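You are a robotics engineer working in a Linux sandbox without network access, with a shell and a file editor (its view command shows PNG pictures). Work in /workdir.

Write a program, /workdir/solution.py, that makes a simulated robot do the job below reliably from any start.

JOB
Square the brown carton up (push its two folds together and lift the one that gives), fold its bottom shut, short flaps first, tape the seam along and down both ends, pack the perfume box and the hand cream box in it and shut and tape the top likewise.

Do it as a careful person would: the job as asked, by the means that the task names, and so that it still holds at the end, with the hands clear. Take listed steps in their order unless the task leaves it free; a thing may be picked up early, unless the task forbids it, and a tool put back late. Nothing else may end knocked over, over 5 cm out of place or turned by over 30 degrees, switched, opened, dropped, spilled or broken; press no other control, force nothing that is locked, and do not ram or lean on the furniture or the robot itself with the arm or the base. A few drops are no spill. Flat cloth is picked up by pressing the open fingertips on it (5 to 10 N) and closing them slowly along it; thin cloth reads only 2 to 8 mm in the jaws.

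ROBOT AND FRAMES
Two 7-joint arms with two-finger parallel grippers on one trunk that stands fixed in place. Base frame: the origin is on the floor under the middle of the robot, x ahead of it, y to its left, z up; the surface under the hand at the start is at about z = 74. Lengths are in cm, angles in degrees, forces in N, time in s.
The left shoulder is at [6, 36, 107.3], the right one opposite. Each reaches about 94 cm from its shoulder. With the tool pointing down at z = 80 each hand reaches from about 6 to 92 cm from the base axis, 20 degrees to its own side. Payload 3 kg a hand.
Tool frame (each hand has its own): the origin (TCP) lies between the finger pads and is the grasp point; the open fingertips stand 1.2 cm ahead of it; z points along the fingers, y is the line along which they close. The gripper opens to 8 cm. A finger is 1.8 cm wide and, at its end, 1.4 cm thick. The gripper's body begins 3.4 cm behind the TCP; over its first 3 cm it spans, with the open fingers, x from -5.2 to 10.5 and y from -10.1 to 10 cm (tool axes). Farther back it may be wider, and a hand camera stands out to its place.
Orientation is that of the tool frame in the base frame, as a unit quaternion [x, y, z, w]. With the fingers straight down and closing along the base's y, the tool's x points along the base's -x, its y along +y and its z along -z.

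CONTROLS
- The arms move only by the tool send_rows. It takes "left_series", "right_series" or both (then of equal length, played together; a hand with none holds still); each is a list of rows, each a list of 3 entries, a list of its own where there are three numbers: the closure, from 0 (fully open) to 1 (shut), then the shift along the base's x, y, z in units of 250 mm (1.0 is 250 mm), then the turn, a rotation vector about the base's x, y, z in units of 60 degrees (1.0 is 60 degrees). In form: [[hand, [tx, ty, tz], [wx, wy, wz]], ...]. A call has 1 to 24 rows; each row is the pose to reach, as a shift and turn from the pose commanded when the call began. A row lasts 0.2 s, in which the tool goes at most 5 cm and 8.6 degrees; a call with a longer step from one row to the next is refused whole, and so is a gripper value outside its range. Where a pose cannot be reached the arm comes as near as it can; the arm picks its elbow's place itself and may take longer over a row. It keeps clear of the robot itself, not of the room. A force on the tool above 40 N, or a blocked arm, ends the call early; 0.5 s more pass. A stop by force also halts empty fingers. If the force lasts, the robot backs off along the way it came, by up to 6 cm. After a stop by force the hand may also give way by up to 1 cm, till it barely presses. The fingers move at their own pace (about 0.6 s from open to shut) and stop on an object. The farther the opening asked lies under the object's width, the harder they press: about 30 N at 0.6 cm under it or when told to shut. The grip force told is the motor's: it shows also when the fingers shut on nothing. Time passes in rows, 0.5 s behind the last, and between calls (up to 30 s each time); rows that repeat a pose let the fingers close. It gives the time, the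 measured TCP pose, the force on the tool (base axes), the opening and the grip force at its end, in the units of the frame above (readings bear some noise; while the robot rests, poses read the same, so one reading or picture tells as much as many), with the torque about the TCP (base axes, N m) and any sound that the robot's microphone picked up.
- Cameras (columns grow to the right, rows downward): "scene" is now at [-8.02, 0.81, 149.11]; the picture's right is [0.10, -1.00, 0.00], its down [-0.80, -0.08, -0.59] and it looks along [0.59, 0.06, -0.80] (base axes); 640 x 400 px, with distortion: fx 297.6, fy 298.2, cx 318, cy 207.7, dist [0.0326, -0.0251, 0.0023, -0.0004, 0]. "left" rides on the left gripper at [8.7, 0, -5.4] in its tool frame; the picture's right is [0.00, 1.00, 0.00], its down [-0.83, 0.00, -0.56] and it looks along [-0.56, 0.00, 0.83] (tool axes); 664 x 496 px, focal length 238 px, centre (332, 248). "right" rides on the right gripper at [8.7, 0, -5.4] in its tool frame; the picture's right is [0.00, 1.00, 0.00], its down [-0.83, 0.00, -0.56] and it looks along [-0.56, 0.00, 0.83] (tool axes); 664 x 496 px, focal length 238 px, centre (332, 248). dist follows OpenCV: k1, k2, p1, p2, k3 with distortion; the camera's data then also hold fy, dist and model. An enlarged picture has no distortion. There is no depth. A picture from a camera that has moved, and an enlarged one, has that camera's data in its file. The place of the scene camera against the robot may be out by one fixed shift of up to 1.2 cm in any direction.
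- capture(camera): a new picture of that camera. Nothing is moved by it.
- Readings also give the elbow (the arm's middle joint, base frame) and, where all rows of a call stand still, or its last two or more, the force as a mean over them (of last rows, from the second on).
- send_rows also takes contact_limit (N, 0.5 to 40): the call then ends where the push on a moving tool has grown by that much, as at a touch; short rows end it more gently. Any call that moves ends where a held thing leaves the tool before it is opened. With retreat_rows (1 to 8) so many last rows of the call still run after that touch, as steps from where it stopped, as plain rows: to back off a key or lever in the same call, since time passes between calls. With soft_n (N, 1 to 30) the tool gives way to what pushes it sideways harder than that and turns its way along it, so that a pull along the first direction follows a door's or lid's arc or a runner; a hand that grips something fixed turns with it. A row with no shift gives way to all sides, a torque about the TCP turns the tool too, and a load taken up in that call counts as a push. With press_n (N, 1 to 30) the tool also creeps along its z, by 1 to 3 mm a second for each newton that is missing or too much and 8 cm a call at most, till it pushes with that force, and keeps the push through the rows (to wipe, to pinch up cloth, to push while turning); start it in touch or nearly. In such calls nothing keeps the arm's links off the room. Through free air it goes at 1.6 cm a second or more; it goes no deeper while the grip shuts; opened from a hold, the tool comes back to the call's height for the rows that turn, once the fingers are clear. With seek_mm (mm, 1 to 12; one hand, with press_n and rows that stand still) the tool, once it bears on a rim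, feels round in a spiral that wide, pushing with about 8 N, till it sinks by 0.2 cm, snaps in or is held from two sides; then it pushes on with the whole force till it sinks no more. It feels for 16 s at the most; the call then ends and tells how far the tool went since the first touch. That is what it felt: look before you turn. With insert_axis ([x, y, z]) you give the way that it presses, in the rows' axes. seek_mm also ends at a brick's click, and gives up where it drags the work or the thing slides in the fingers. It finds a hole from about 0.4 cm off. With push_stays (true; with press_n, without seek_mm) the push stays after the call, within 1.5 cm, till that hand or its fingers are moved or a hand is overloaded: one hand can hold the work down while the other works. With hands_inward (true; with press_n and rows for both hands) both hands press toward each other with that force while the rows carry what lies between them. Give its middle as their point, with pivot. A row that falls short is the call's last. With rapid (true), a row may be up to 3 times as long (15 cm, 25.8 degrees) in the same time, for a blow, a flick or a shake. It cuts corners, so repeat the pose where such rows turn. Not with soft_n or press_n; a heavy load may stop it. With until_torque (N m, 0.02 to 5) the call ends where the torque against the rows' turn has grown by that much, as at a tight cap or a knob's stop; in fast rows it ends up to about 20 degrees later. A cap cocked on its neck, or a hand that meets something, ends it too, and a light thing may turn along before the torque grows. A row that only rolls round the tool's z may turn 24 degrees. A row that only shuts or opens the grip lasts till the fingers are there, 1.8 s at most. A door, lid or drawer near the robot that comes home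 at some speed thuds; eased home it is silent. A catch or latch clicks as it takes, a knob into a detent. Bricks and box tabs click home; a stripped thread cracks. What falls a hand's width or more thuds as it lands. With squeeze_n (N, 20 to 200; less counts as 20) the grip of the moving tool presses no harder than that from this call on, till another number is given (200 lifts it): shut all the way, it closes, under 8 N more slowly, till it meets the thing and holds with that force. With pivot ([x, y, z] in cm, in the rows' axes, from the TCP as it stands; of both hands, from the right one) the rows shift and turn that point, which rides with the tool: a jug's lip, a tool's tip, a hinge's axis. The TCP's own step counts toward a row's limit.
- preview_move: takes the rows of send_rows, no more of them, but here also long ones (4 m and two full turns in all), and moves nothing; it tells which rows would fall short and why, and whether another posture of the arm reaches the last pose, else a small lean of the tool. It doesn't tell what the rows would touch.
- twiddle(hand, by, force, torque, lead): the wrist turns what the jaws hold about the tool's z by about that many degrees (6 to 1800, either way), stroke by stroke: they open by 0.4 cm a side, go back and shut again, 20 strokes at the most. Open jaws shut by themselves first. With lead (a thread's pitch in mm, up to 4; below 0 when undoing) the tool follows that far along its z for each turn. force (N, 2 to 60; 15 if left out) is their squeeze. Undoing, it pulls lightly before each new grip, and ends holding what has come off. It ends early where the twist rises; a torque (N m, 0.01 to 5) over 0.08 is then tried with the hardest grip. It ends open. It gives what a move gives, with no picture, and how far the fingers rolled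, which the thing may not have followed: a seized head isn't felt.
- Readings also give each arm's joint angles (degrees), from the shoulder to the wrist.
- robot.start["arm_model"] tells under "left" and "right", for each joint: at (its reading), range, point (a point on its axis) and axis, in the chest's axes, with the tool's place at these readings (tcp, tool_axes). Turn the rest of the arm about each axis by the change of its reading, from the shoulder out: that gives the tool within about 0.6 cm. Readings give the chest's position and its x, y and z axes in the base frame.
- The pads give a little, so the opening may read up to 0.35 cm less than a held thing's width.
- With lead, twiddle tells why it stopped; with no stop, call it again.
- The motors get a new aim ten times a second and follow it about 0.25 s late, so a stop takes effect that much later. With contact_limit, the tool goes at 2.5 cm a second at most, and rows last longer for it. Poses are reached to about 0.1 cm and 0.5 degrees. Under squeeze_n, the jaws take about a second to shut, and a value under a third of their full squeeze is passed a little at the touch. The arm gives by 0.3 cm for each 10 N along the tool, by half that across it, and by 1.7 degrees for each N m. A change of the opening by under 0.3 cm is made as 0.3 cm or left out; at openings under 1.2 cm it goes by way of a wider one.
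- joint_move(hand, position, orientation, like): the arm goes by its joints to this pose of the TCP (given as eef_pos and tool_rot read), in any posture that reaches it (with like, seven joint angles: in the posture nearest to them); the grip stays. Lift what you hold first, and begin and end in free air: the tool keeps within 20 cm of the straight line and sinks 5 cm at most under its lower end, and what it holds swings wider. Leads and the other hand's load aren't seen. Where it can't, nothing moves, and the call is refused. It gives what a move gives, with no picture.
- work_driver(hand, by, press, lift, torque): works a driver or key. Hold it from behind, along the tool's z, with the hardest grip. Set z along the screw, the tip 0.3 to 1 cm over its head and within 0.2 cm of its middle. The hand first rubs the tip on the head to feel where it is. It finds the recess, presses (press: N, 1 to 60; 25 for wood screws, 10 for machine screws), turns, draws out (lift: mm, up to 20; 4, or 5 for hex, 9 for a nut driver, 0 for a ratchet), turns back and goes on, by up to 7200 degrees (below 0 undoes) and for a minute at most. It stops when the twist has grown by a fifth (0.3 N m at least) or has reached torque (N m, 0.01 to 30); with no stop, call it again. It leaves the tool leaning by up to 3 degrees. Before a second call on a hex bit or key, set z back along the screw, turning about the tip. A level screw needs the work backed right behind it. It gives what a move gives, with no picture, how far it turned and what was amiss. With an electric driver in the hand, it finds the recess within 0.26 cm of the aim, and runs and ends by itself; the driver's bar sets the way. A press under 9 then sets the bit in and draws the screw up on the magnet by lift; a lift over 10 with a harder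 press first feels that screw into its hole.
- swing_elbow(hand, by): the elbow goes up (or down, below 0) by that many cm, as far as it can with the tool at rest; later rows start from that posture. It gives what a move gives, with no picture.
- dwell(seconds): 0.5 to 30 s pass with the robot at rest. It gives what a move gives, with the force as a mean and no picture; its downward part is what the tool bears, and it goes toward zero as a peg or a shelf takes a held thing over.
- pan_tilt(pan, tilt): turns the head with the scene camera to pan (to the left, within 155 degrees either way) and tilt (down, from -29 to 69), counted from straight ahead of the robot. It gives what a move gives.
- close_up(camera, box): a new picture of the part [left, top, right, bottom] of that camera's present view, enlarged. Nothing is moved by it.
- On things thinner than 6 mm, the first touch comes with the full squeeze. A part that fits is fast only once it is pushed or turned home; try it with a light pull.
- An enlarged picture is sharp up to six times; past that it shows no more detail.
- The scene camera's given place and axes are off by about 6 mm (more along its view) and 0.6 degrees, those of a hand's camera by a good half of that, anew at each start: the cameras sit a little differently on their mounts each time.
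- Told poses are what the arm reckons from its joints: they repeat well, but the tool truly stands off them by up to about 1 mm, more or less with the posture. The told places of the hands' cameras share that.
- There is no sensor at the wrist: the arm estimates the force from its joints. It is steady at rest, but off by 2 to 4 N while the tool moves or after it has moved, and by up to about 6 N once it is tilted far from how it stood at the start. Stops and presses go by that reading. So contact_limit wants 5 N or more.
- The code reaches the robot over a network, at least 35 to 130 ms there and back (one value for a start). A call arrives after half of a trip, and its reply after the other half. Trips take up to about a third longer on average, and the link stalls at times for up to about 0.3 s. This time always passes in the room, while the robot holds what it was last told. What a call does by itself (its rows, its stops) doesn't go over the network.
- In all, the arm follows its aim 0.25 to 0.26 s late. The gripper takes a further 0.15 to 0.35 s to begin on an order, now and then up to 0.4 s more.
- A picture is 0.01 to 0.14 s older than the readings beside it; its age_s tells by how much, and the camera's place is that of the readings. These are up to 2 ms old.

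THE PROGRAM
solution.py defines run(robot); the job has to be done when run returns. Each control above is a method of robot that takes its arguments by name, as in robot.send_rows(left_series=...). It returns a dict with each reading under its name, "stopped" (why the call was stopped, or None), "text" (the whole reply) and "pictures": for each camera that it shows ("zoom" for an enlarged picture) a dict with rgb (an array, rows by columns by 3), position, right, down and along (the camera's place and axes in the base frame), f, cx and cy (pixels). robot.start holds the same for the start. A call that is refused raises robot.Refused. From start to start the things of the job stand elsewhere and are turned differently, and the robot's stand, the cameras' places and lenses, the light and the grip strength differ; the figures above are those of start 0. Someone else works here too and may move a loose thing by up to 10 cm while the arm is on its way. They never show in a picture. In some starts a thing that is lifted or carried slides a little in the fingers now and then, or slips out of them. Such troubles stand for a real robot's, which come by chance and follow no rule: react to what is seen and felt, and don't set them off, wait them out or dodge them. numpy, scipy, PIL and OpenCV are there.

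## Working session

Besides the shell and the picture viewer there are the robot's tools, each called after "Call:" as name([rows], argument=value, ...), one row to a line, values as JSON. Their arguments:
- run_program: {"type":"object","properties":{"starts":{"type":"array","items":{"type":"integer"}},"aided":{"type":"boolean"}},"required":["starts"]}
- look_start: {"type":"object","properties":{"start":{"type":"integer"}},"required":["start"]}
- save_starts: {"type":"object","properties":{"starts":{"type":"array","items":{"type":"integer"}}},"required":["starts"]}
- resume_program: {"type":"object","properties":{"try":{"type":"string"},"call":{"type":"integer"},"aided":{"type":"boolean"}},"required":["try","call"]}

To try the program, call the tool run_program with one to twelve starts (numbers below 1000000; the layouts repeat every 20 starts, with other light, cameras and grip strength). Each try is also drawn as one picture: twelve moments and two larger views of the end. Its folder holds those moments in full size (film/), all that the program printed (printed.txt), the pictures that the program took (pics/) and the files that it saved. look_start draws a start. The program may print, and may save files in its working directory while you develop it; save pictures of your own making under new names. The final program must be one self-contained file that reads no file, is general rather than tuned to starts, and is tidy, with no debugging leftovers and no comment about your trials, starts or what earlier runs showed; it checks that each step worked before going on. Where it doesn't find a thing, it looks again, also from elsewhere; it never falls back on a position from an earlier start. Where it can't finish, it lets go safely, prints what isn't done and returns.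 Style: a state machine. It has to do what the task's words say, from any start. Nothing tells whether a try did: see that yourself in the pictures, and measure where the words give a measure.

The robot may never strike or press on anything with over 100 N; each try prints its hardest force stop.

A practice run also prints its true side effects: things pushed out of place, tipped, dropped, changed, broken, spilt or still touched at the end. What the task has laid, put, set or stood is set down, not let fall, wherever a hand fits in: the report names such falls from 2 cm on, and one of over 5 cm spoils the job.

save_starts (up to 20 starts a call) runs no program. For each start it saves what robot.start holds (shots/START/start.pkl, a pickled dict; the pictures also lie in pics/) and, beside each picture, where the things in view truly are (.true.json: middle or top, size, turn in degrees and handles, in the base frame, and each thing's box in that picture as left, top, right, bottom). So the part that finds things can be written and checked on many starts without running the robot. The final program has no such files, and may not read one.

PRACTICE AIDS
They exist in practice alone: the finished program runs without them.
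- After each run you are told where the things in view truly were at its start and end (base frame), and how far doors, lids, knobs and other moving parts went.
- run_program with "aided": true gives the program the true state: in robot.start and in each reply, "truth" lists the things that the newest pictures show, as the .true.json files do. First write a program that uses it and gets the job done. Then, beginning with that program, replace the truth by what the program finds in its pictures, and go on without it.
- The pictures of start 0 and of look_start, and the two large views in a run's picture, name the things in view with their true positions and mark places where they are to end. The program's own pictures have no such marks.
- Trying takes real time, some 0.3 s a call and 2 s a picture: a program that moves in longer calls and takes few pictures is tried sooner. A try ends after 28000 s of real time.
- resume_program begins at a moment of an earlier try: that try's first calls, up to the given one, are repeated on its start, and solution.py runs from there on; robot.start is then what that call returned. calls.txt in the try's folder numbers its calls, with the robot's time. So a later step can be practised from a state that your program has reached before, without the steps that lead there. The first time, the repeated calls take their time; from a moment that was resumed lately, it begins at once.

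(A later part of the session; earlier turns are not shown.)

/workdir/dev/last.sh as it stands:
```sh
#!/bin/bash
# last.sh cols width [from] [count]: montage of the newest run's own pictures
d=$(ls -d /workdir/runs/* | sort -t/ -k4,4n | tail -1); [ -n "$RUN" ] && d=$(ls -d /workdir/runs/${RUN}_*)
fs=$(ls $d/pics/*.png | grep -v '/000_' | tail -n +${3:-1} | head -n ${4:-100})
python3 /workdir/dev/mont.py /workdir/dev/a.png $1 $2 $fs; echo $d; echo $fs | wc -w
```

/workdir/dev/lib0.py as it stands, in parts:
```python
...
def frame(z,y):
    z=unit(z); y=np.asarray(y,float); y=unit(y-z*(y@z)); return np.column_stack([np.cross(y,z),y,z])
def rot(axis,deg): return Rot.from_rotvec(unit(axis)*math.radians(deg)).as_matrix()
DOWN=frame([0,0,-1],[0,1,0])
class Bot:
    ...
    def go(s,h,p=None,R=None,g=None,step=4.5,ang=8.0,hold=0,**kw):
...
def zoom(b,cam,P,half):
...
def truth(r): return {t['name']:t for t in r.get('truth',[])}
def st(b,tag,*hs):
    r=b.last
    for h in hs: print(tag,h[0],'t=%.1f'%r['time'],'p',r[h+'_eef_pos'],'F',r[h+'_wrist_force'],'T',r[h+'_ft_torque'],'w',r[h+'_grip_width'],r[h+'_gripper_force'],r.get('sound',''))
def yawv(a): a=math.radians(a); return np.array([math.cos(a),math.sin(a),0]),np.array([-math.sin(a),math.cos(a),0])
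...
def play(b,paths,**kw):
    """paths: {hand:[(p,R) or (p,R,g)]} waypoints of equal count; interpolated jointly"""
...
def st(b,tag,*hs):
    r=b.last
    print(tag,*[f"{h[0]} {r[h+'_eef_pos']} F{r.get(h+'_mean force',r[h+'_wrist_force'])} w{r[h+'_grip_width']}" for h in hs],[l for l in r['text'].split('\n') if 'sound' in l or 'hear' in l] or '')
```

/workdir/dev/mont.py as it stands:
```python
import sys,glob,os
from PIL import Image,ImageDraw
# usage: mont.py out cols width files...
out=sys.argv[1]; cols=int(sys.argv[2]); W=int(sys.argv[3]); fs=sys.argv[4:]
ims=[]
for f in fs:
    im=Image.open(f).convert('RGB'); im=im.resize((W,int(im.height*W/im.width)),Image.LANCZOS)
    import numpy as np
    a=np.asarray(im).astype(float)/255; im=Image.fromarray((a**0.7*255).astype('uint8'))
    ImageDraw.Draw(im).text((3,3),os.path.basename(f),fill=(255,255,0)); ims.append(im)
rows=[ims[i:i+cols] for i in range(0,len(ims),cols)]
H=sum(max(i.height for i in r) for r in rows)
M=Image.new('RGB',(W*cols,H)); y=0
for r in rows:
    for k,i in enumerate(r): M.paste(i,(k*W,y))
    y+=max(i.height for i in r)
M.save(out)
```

View /workdir/dev/a.png

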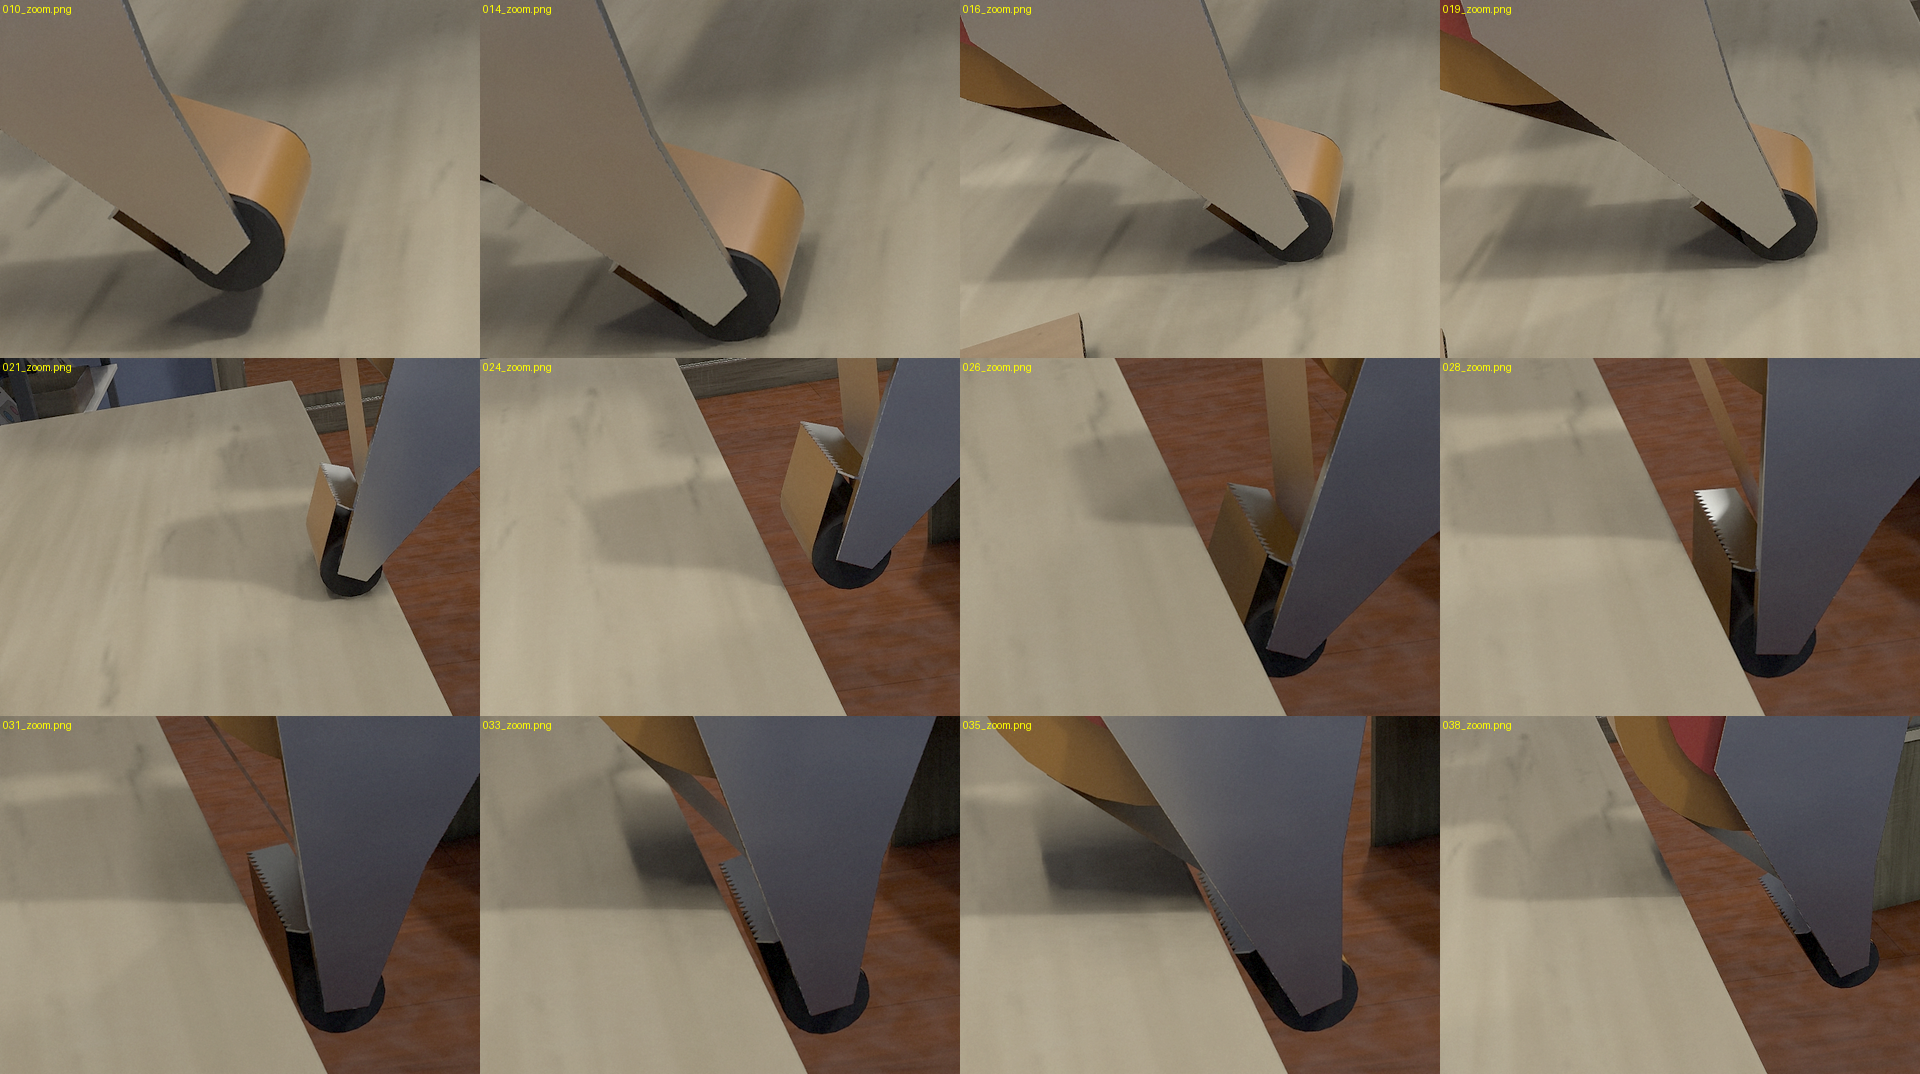

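```bash
cd /workdir; cat dev/lib0.py > solution.py; cat >> solution.py <<'E'
def run(robot):
    b=Bot(robot); T=truth(robot.start); g=T['red tape gun']; c=np.array(g['centre']); u,v=yawv(g['yaw'])
    G=lambda x,y,z: c+u*x+v*y+Z*z
    R=frame(-Z,v)
    play(b,{'right':[(G(-6,-1.6,12),R),(G(-6,-1.6,0),R)]}); b.go('right',g=1,hold=5)
    ROL=np.array([-20.15,-3.45,0]); X=np.array([1.,0,0]); Y=np.array([0,1.,0])
    b.go('right',G(-6,-1.6,10),step=2); b.go('right',[50,-35,102],rot(X,90)@DOWN)
    W=frame(Y,X); y0=-26
    RL=frame(-Z,X); assert RL[1,0]>0.9
    play(b,{'left':[([47,-11,85],RL),([47,-11,76.6],RL)]}); b.go('left',[47,-11,75],contact_limit=8); b.go('left',b.cmd['left'][0]-Z*0.3,hold=2); st(b,'pin','left')
    def P(x,z,n): Q=rot(Y,n)@W; return (np.array([x,y0,76.45+z])-Q@ROL,Q)
    n=0
    b.go('right',*P(55,6,n)); b.go('right',*P(55,1.5,n),hold=3); st(b,'free','right')
    b.go('right',*P(55,-2,n),contact_limit=6); z0=(b.cmd['right'][0]+b.cmd['right'][1]@ROL)[2]-76.45; print('z0',z0)
    b.go('right',*P(55,z0-0.15,n),hold=3); st(b,'press','right'); zoom(b,'left',[53,y0,77],6)
    for y in(53,50):
        b.go('right',*P(y,z0-0.15,n),step=0.5,hold=2); st(b,y,'right'); print(b.last['right_ft_torque']); zoom(b,'left',[y+3,y0,76],8)
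    play(b,{'right':[P(50,z0-0.15,37*k) for k in np.linspace(0,1,12)[1:]]},hold=2); st(b,'lean','right'); zoom(b,'left',[52,y0,76],8)
    b.go('right',*P(46,z0-0.15,37),step=0.5,hold=2); st(b,'on','right'); zoom(b,'left',[49,y0,76],8)
    play(b,{'right':[P(46-6*k,z0-0.15,37-57*k) for k in np.linspace(0,1,20)[1:]]},hold=2); st(b,'lean','right'); zoom(b,'left',[47,y0,76],12)
    b.go('right',*P(38,3,-20),step=0.5,hold=2); st(b,'up','right'); zoom(b,'left',[45,y0,76],12);print([k for k in b.truth if 'brown' not in k]); zoom(b,'scene',[46,y0,76],15)
E
```

```text
(no output)
```

Call:
run_program(starts=[3], aided=true)

```text
start 3: the program ran to its end; ended at 42 s after 25 calls; force stops 0; side effects: parcel back is still touched; parcel gun is still touched; picture: runs/014_start3/film.png
truly, at the start (base frame, cm): brown carton middle [45.5, -8.5, 74.2], turned -90.0 degrees; perfume box middle [49.5, 28.8, 76.4], turned -154.0 degrees; brown carton inside top [41.2, -8.5, 81.8], turned -90.0 degrees; hand cream box middle [55.3, 18.2, 76.2], turned -149.0 degrees; brown carton back top flap middle [54.1, -23.5, 75.1], turned to 0.0 degrees (shut 90.0, open 0.0); wooden tray middle [52.4, 23.5, 74.6], turned -61.0 degrees; brown carton back wall middle [45.5, -23.5, 75.1], turned to 178.0 degrees (shut 90.0, open 0.0); brown carton front top flap middle [54.1, -8.5, 74.2], turned to 0.0 degrees (shut 90.0, open 0.0); brown carton left top flap middle [53.7, -5.0, 74.8], turned to 0.0 degrees (shut 90.0, open 0.0); brown carton left wall middle [45.5, -5.0, 74.8], turned to 2.0 degrees (shut 90.0, open 0.0); carton leaflet middle [85.5, -16.0, 87.3], turned -90.0 degrees; brown carton back bottom flap middle [36.8, -23.5, 75.1], turned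 to 0.0 degrees (shut 90.0, open 0.0); brown carton front bottom flap middle [36.8, -8.5, 74.2], turned to 0.0 degrees (shut 90.0, open 0.0); brown carton left bottom flap middle [37.2, -5.0, 74.8], turned to 0.0 degrees (shut 90.0, open 0.0); red tape gun middle [47.6, -47.0, 76.9], turned 0.0 degrees
truly, at the end (base frame, cm): brown carton middle [46.8, -8.6, 74.2], turned -114.0 degrees; perfume box middle [49.5, 28.8, 76.4], turned -154.0 degrees; hand cream box middle [55.3, 18.2, 76.2], turned -149.0 degrees; brown carton left wall middle [48.2, -5.4, 74.8], turned to 2.0 degrees (shut 90.0, open 0.0); brown carton front top flap middle [54.8, -12.1, 74.2], turned to 0.0 degrees (shut 90.0, open 0.0); red tape gun middle [38.0, -26.2, 94.5], turned -5.0 degrees; brown carton left top flap middle [55.8, -8.7, 74.8], turned to 0.4 degrees (shut 90.0, open 0.0); brown carton front bottom flap middle [38.9, -5.2, 74.2], turned to 0.0 degrees (shut 90.0, open 0.0); brown carton left bottom flap middle [40.7, -2.1, 74.8], turned to 0.0 degrees (shut 90.0, open 0.0); brown carton back wall middle [40.9, -22.4, 75.1], turned to 178.0 degrees (shut 90.0, open 0.0); brown carton back top flap middle [48.8, -25.8, 75.1], turned to 0.4 degrees (shut 90.0, open 0.0); brown carton back bottom flap middle [32.9, -18.9, 75.1], turned to 0.0 degrees (shut 90.0, open 0.0); wooden tray middle [52.4, 23.5, 74.6], turned -61.0 degrees; carton leaflet middle [85.5, -16.0, 87.3], turned -90.0 degrees
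truly, parts that move: brown carton back top flap turns from 90 (shut) to 0 (open) degrees: 0 at the start, 0 to 0.5 on the way, 0.4 at the end; brown carton back wall turns from 90 (shut) to 0 (open) degrees: 178 at the start, 178 to 178 on the way, 178 at the end; brown carton front top flap turns from 90 (shut) to 0 (open) degrees: 0 at the start, 0 to 0 on the way, 0 at the end; brown carton left top flap turns from 90 (shut) to 0 (open) degrees: 0 at the start, 0 to 0.4 on the way, 0.4 at the end; brown carton left wall turns from 90 (shut) to 0 (open) degrees: 2 at the start, 2 to 2 on the way, 2 at the end; brown carton back bottom flap turns from 90 (shut) to 0 (open) degrees: 0 at the start, 0 to 0 on the way, 0 at the end; brown carton front bottom flap turns from 90 (shut) to 0 (open) degrees: 0 at the start, 0 to 0 on the way, 0 at the end; brown carton left bottom flap turns from 90 (shut) to 0 (open) degrees: 0 at the start, 0 to 0 on the way, 0 at the end
pin l [47.02, -11.07, 76.45] F[-4.86, 2.04, 8.45] w8.0 
free r [58.42, -25.99, 98.06] F[0.73, -0.18, -5.35] w2.2 
z0 -0.056540233984378574
press r [58.4, -25.96, 96.44] F[0.82, 1.07, -1.32] w2.2 
53 r [56.42, -25.95, 96.48] F[0.69, 0.6, -1.94] w2.2 
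[0.4, 0.12, 0.2]
50 r [53.42, -25.92, 96.48] F[2.2, 0.75, -0.33] w2.2 
[0.4, -0.02, 0.42]
lean r [64.85, -26.01, 90.34] F[1.7, -1.04, -0.21] w2.2 
on r [60.99, -26.12, 90.44] F[5.06, -1.11, 1.63] w2.18 
lean r [36.3, -25.95, 96.41] F[0.29, 1.27, -1.53] w2.2 
up r [34.36, -25.95, 99.54] F[0.79, 0.94, -4.17] w2.2 
['perfume box', 'hand cream box', 'red tape gun', 'wooden tray', 'carton leaflet']
```

```bash
cd /workdir; dev/last.sh 4 480
```

```text
/workdir/runs/014_start3
8
```

View /workdir/dev/a.png

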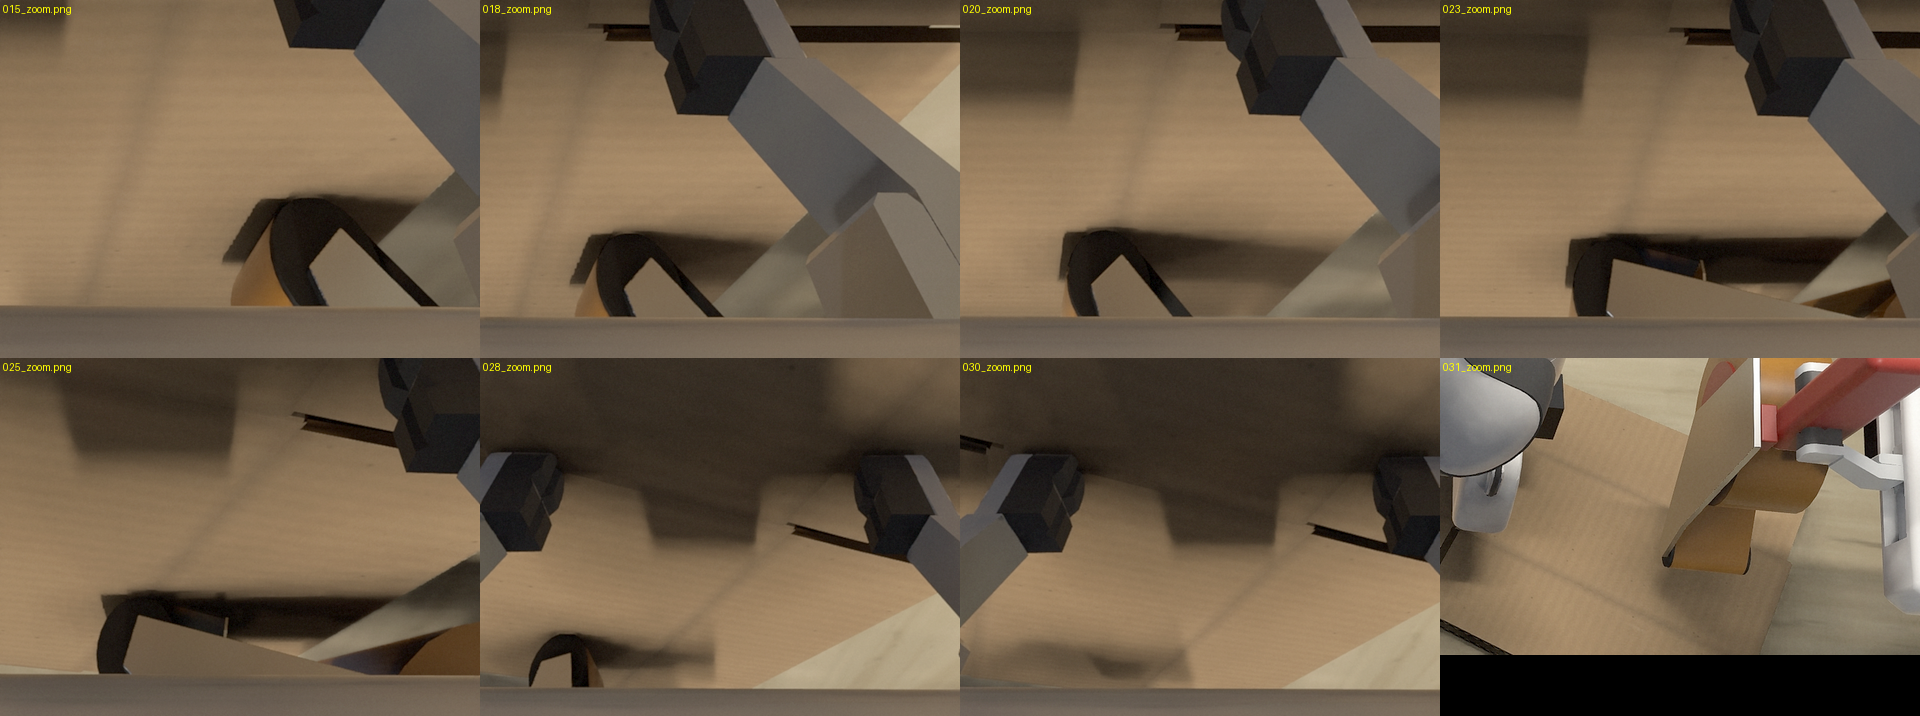

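```bash
cd /workdir; ls; ls runs; cat dev/lib0.py
```

```text
dev
pics
runs
shots
solution.py
start0
002_start1
003_start0
004_start3
005_start9
006_start3
007_start3
008_start3
009_start3
010_start3
011_start3
012_start3
013_start1
014_start3
import math, json
import numpy as np
import cv2
from PIL import Image
from scipy.spatial.transform import Rotation as Rot, Slerp

def unit(v):
    v=np.asarray(v,float); return v/np.linalg.norm(v)
def frame(z,y):
    z=unit(z); y=np.asarray(y,float); y=unit(y-z*(y@z)); return np.column_stack([np.cross(y,z),y,z])
def rot(axis,deg): return Rot.from_rotvec(unit(axis)*math.radians(deg)).as_matrix()
DOWN=frame([0,0,-1],[0,1,0])
class Bot:
    def __init__(s,robot):
        s.r=robot; s.last=robot.start; s.cmd={}; s.grip={}
        for h in('left','right'):
            s.sync(h); s.grip[h]=max(0,1-s.last[h+'_grip_width']/8)
    def pose(s,h): return np.array(s.last[h+'_eef_pos'],float), Rot.from_quat(s.last[h+'_tool_rot']).as_matrix()
    def sync(s,h): s.cmd[h]=s.pose(h)
    def go(s,h,p=None,R=None,g=None,step=4.5,ang=8.0,hold=0,**kw):
        p0,R0=s.cmd[h]
        p=p0 if p is None else np.array(p,float); R=R0 if R is None else R
        if g is not None: s.grip[h]=g
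        w=Rot.from_matrix(R@R0.T).as_rotvec()
        n=max(1,math.ceil(np.linalg.norm(p-p0)/step),math.ceil(np.degrees(np.linalg.norm(w))/ang))
        P=[(p0+(p-p0)*i/n,Rot.from_rotvec(w*i/n).as_matrix()@R0) for i in range(1,n+1)]
        P+=[P[-1]]*hold
        for k in range(0,len(P),24):
            a,A=s.cmd[h]
            rows=[[s.grip[h],list((q-a)/25),list(np.degrees(Rot.from_matrix(Q@A.T).as_rotvec())/60)] for q,Q in P[k:k+24]]
            s.last=s.r.send_rows(**{h+'_series':rows},**kw)
            s.cmd[h]=P[k:k+24][-1]
            if s.last['stopped']:
                print('STOP',s.last['stopped']); s.sync(h); break
        return s.last
CAM_P=np.array([8.7,0,-5.4]); CAM_A=unit([-0.562,0,0.827])
def proj(c,P):
    d=np.asarray(P,float)-c['position']; z=d@c['along']; x=d@c['right']/z; y=d@c['down']/z
    if 'dist' in c:
        k1,k2,p1,p2,k3=c['dist']; r=x*x+y*y; k=1+k1*r+k2*r*r+k3*r**3
        x,y=x*k+2*p1*x*y+p2*(r+2*x*x),y*k+p1*(r+2*y*y)+2*p2*x*y
    return np.stack([c['cx']+c['f']*x,c['cy']+c.get('fy',c['f'])*y],-1)
def camdict(b,cam):
    if cam=='scene': return b.scene
    p,R=b.pose(cam)
    return dict(position=p+R@CAM_P,right=R[:,1],down=R@np.array([-0.827,0,-0.562]),along=R@CAM_A,f=238.4,cx=332,cy=248)
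def zoom(b,cam,P,half):
    if not hasattr(b,'scene'): b.scene=b.r.start['pictures'].get('scene') or b.r.capture(camera='scene')['pictures']['scene']
    c=camdict(b,cam); q=proj(c,P); w=half*c['f']/((np.array(P)-c['position'])@c['along'])
    W,H=(640,400) if cam=='scene' else (664,496)
    box=[int(max(0,q[0]-w)),int(max(0,q[1]-w*.75)),int(min(W,q[0]+w)),int(min(H,q[1]+w*.75))]
    try:
        r=b.r.close_up(camera=cam,box=box)
    except Exception as e:
        print('zoom refused',box,e); return
    b.truth={t['name']:t for t in r.get('truth',[])}
    return r
def look_from(b,h,C,T,yhint=(0,1,0)):
    a=unit(np.array(T,float)-C); F=frame(a,yhint); R=F@frame(CAM_A,[0,1,0]).T
    return b.go(h,np.array(C)-R@CAM_P,R)
def truth(r): return {t['name']:t for t in r.get('truth',[])}
def st(b,tag,*hs):
    r=b.last
    for h in hs: print(tag,h[0],'t=%.1f'%r['time'],'p',r[h+'_eef_pos'],'F',r[h+'_wrist_force'],'T',r[h+'_ft_torque'],'w',r[h+'_grip_width'],r[h+'_gripper_force'],r.get('sound',''))
def yawv(a): a=math.radians(a); return np.array([math.cos(a),math.sin(a),0]),np.array([-math.sin(a),math.cos(a),0])
Z=np.array([0,0,1.])
def play(b,paths,**kw):
    """paths: {hand:[(p,R) or (p,R,g)]} waypoints of equal count; interpolated jointly"""
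    step=kw.pop('step',4.5); ang=kw.pop('ang',8.0); hold=kw.pop('hold',0)
    hs=list(paths); cur={h:(*b.cmd[h],b.grip[h]) for h in hs}; rows={h:[] for h in hs}
    for i in range(len(paths[hs[0]])):
        n=1; seg={}
        for h in hs:
            w=paths[h][i]; p0,R0,g0=cur[h]
            p=p0 if w[0] is None else np.array(w[0],float); R=R0 if w[1] is None else w[1]; g=w[2] if len(w)>2 else g0
            rv=Rot.from_matrix(R@R0.T).as_rotvec(); seg[h]=(p0,R0,p-p0,rv,g); cur[h]=(p,R,g)
            n=max(n,math.ceil(np.linalg.norm(p-p0)/step-1e-6),math.ceil(np.degrees(np.linalg.norm(rv))/ang-1e-6))
        for h in hs:
            p0,R0,d,rv,g=seg[h]
            rows[h]+=[(p0+d*k/n,Rot.from_rotvec(rv*k/n).as_matrix()@R0,g) for k in range(1,n+1)]
    for h in hs: rows[h]+=[rows[h][-1]]*hold
    for k in range(0,len(rows[hs[0]]),24):
        args={}
        for h in hs:
            a,A=b.cmd[h]
            args[h+'_series']=[[float(g),list((q-a)/25),list(np.degrees(Rot.from_matrix(Q@A.T).as_rotvec())/60)] for q,Q,g in rows[h][k:k+24]]
        b.last=b.r.send_rows(**args,**kw)
        for h in hs:
            q,Q,g=rows[h][k:k+24][-1]; b.cmd[h]=(q,Q); b.grip[h]=g
            p,R=b.pose(h); e=np.linalg.norm(p-q); ea=np.degrees(Rot.from_matrix(R@Q.T).magnitude())
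            if not b.last['stopped'] and (e>1.5 or ea>4): print('SHORT',h,round(e,1),round(ea,1),b.last[h+'_joint angles']); b.sync(h)
        if b.last['stopped']:
            if 'as much as was asked' not in b.last['stopped']: print('STOP',b.last['stopped'])
            for h in hs: b.sync(h)
            break
    return b.last
def _go(s,h,p=None,R=None,g=None,**kw): return play(s,{h:[(p,R) if g is None else (p,R,g)]},**kw)
Bot.go=_go
def angles(b,tag=''):
    T=b.truth; o=[]
    for n,t in T.items():
        if 'now' in t: o.append(''.join(w[0] for w in n.split()[2:]).replace('bb','Kb').replace('bt','Kt').replace('bw','Kw')+'=%.0f'%t['now'])
    print('ANG',tag,'t=%.0f'%b.last['time'],' '.join(sorted(o)),'| in',{k:v for k,v in T.get('brown carton inside',{}).items() if k in('top','yaw')},{k:v for k,v in T.get('brown carton',{}).items() if k in('centre','yaw','tilt')})
def shot(b,P,half=25,tag='',cam='scene'):
    zoom(b,cam,P,half); angles(b,tag)
def angles(b,tag=''):
    T=b.truth; o=[]
    for n,t in T.items():
        if 'now' in t and (abs(t['now'])>0.9 or ALL): o.append(''.join(w[0] if w!='back' else 'K' for w in n.split()[2:])+'=%.0f'%t['now'])
    c=T.get('brown carton',{})
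    print('ANG',tag,' '.join(sorted(o)),'|',c.get('centre'),c.get('yaw'),c.get('tilt'))
ALL=False
def st(b,tag,*hs):
    r=b.last
    print(tag,*[f"{h[0]} {r[h+'_eef_pos']} F{r.get(h+'_mean force',r[h+'_wrist_force'])} w{r[h+'_grip_width']}" for h in hs],[l for l in r['text'].split('\n') if 'sound' in l or 'hear' in l] or '')
```

```bash
cd /workdir; sed -n '/^def run/,$p' solution.py; cat dev/kin.py; cat dev/last.sh; cat dev/rect.py
```

```text
def run(robot):
    b=Bot(robot); T=truth(robot.start); g=T['red tape gun']; c=np.array(g['centre']); u,v=yawv(g['yaw'])
    G=lambda x,y,z: c+u*x+v*y+Z*z
    R=frame(-Z,v)
    play(b,{'right':[(G(-6,-1.6,12),R),(G(-6,-1.6,0),R)]}); b.go('right',g=1,hold=5)
    ROL=np.array([-20.15,-3.45,0]); X=np.array([1.,0,0]); Y=np.array([0,1.,0])
    b.go('right',G(-6,-1.6,10),step=2); b.go('right',[50,-35,102],rot(X,90)@DOWN)
    W=frame(Y,X); y0=-26
    RL=frame(-Z,X); assert RL[1,0]>0.9
    play(b,{'left':[([47,-11,85],RL),([47,-11,76.6],RL)]}); b.go('left',[47,-11,75],contact_limit=8); b.go('left',b.cmd['left'][0]-Z*0.3,hold=2); st(b,'pin','left')
    def P(x,z,n): Q=rot(Y,n)@W; return (np.array([x,y0,76.45+z])-Q@ROL,Q)
    n=0
    b.go('right',*P(55,6,n)); b.go('right',*P(55,1.5,n),hold=3); st(b,'free','right')
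    b.go('right',*P(55,-2,n),contact_limit=6); z0=(b.cmd['right'][0]+b.cmd['right'][1]@ROL)[2]-76.45; print('z0',z0)
    b.go('right',*P(55,z0-0.15,n),hold=3); st(b,'press','right'); zoom(b,'left',[53,y0,77],6)
    for y in(53,50):
        b.go('right',*P(y,z0-0.15,n),step=0.5,hold=2); st(b,y,'right'); print(b.last['right_ft_torque']); zoom(b,'left',[y+3,y0,76],8)
    play(b,{'right':[P(50,z0-0.15,37*k) for k in np.linspace(0,1,12)[1:]]},hold=2); st(b,'lean','right'); zoom(b,'left',[52,y0,76],8)
    b.go('right',*P(46,z0-0.15,37),step=0.5,hold=2); st(b,'on','right'); zoom(b,'left',[49,y0,76],8)
    play(b,{'right':[P(46-6*k,z0-0.15,37-57*k) for k in np.linspace(0,1,20)[1:]]},hold=2); st(b,'lean','right'); zoom(b,'left',[47,y0,76],12)
    b.go('right',*P(38,3,-20),step=0.5,hold=2); st(b,'up','right'); zoom(b,'left',[45,y0,76],12);print([k for k in b.truth if 'brown' not in k]); zoom(b,'scene',[46,y0,76],15)
import numpy as np, math
from scipy.spatial.transform import Rotation as Rot
def rodr(a,t):
    K=np.array([[0,-a[2],a[1]],[a[2],0,-a[0]],[-a[1],a[0],0]]); return np.eye(3)+math.sin(t)*K+(1-math.cos(t))*K@K
class Arm:
    def __init__(s,start,h):
        m=start['arm_model'][h]; c=np.array(start['chest position'])
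        s.q0=np.array(m['at']); s.lim=np.array(m['range']); s.P=np.array(m['point'])+c
        s.A=np.array(m['axis']); s.A/=np.linalg.norm(s.A,axis=1)[:,None]
        s.tcp=np.array(m['tcp'])+c; U,_,V=np.linalg.svd(np.array(m['tool_axes']).T); s.R=U@V
    def fk(s,q):
        R=np.eye(3); t=np.zeros(3); P=[];A=[]
        for i in range(7):
            P.append(R@s.P[i]+t); A.append(R@s.A[i]); Q=rodr(s.A[i],math.radians(q[i]-s.q0[i]))
            t=t+R@(s.P[i]-Q@s.P[i]); R=R@Q
        return R@s.tcp+t,R@s.R,np.array(P),np.array(A)
    def ik(s,p,R,q,rest=None,it=40,pull=0.15):
        q=np.array(q,float); mid=s.lim.mean(1); half=(s.lim[:,1]-s.lim[:,0])/2
        for k in range(it):
            x,X,P,A=s.fk(q); e=np.r_[(p-x)/20,Rot.from_matrix(R@X.T).as_rotvec()]
            J=np.vstack([np.cross(A,x-P).T/20,A.T]); Ji=J.T@np.linalg.inv(J@J.T+1e-3*np.eye(6))
            n=(q-mid)/half; g=-n**7*0.6
            if rest is not None: g=g+pull*np.radians(rest-q)*np.array([1,.3,1,0,.3,0,0])
            d=Ji@e+((np.eye(7)-Ji@J)@g if k<it-6 else 0); d*=min(1,0.3/max(1e-9,abs(d).max()))
            q=np.clip(q+np.degrees(d),s.lim[:,0],s.lim[:,1])
        x,X,P,A=s.fk(q)
        return q,np.linalg.norm(p-x)+20*Rot.from_matrix(R@X.T).magnitude(),(np.minimum(q-s.lim[:,0],s.lim[:,1]-q)).min()
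#!/bin/bash
# last.sh cols width [from] [count]: montage of the newest run's own pictures
d=$(ls -d /workdir/runs/* | sort -t/ -k4,4n | tail -1); [ -n "$RUN" ] && d=$(ls -d /workdir/runs/${RUN}_*)
fs=$(ls $d/pics/*.png | grep -v '/000_' | tail -n +${3:-1} | head -n ${4:-100})
python3 /workdir/dev/mont.py /workdir/dev/a.png $1 $2 $fs; echo $d; echo $fs | wc -w
import sys,json,numpy as np,cv2
from PIL import Image
def load(f):
    c=json.load(open(f[:-4]+'.json')); c={k:(np.array(v) if isinstance(v,list) else v) for k,v in c.items()}
    c['rgb']=np.asarray(Image.open(f).convert('RGB')); return c
def proj(c,P):
    d=np.asarray(P,float)-c['position']; z=d@c['along']; x=d@c['right']/z; y=d@c['down']/z
    if 'dist' in c:
        k1,k2,p1,p2,k3=c['dist']; r=x*x+y*y; k=1+k1*r+k2*r*r+k3*r**3
        x,y=x*k+2*p1*x*y+p2*(r+2*x*x),y*k+p1*(r+2*y*y)+2*p2*x*y
    return np.stack([c['cx']+c['f']*x,c['cy']+c.get('fy',c['f'])*y],-1)
def rect(c,o,u,v,ur,vr,s=30,grid=1):
    # image right=u, image up=v
    a=np.arange(ur[0],ur[1],1/s); b=np.arange(vr[1],vr[0],-1/s)
    P=np.array(o)+a[None,:,None]*np.array(u)+b[:,None,None]*np.array(v)
    q=proj(c,P).astype('float32')-0.5
    im=cv2.remap(c['rgb'],q[...,0],q[...,1],cv2.INTER_CUBIC)
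    im=((im/255)**0.65*255).astype('uint8')
    if grid:
        for i in range(int(np.ceil(ur[0])),int(ur[1])+1):
            for j in range(int(np.ceil(vr[0])),int(vr[1])+1):
                if i%grid==0 and j%grid==0:
                    cv2.circle(im,(int((i-ur[0])*s),int((vr[1]-j)*s)),2 if i%5==0 and j%5==0 else 1,(0,255,255) if i%5==0 and j%5==0 else (0,0,255),-1)
            if i%5==0: cv2.putText(im,str(i),(int((i-ur[0])*s),12),0,0.4,(255,255,0))
        for j in range(int(np.ceil(vr[0])),int(vr[1])+1):
            if j%5==0: cv2.putText(im,str(j),(0,int((vr[1]-j)*s)),0,0.4,(255,255,0))
    return im
```

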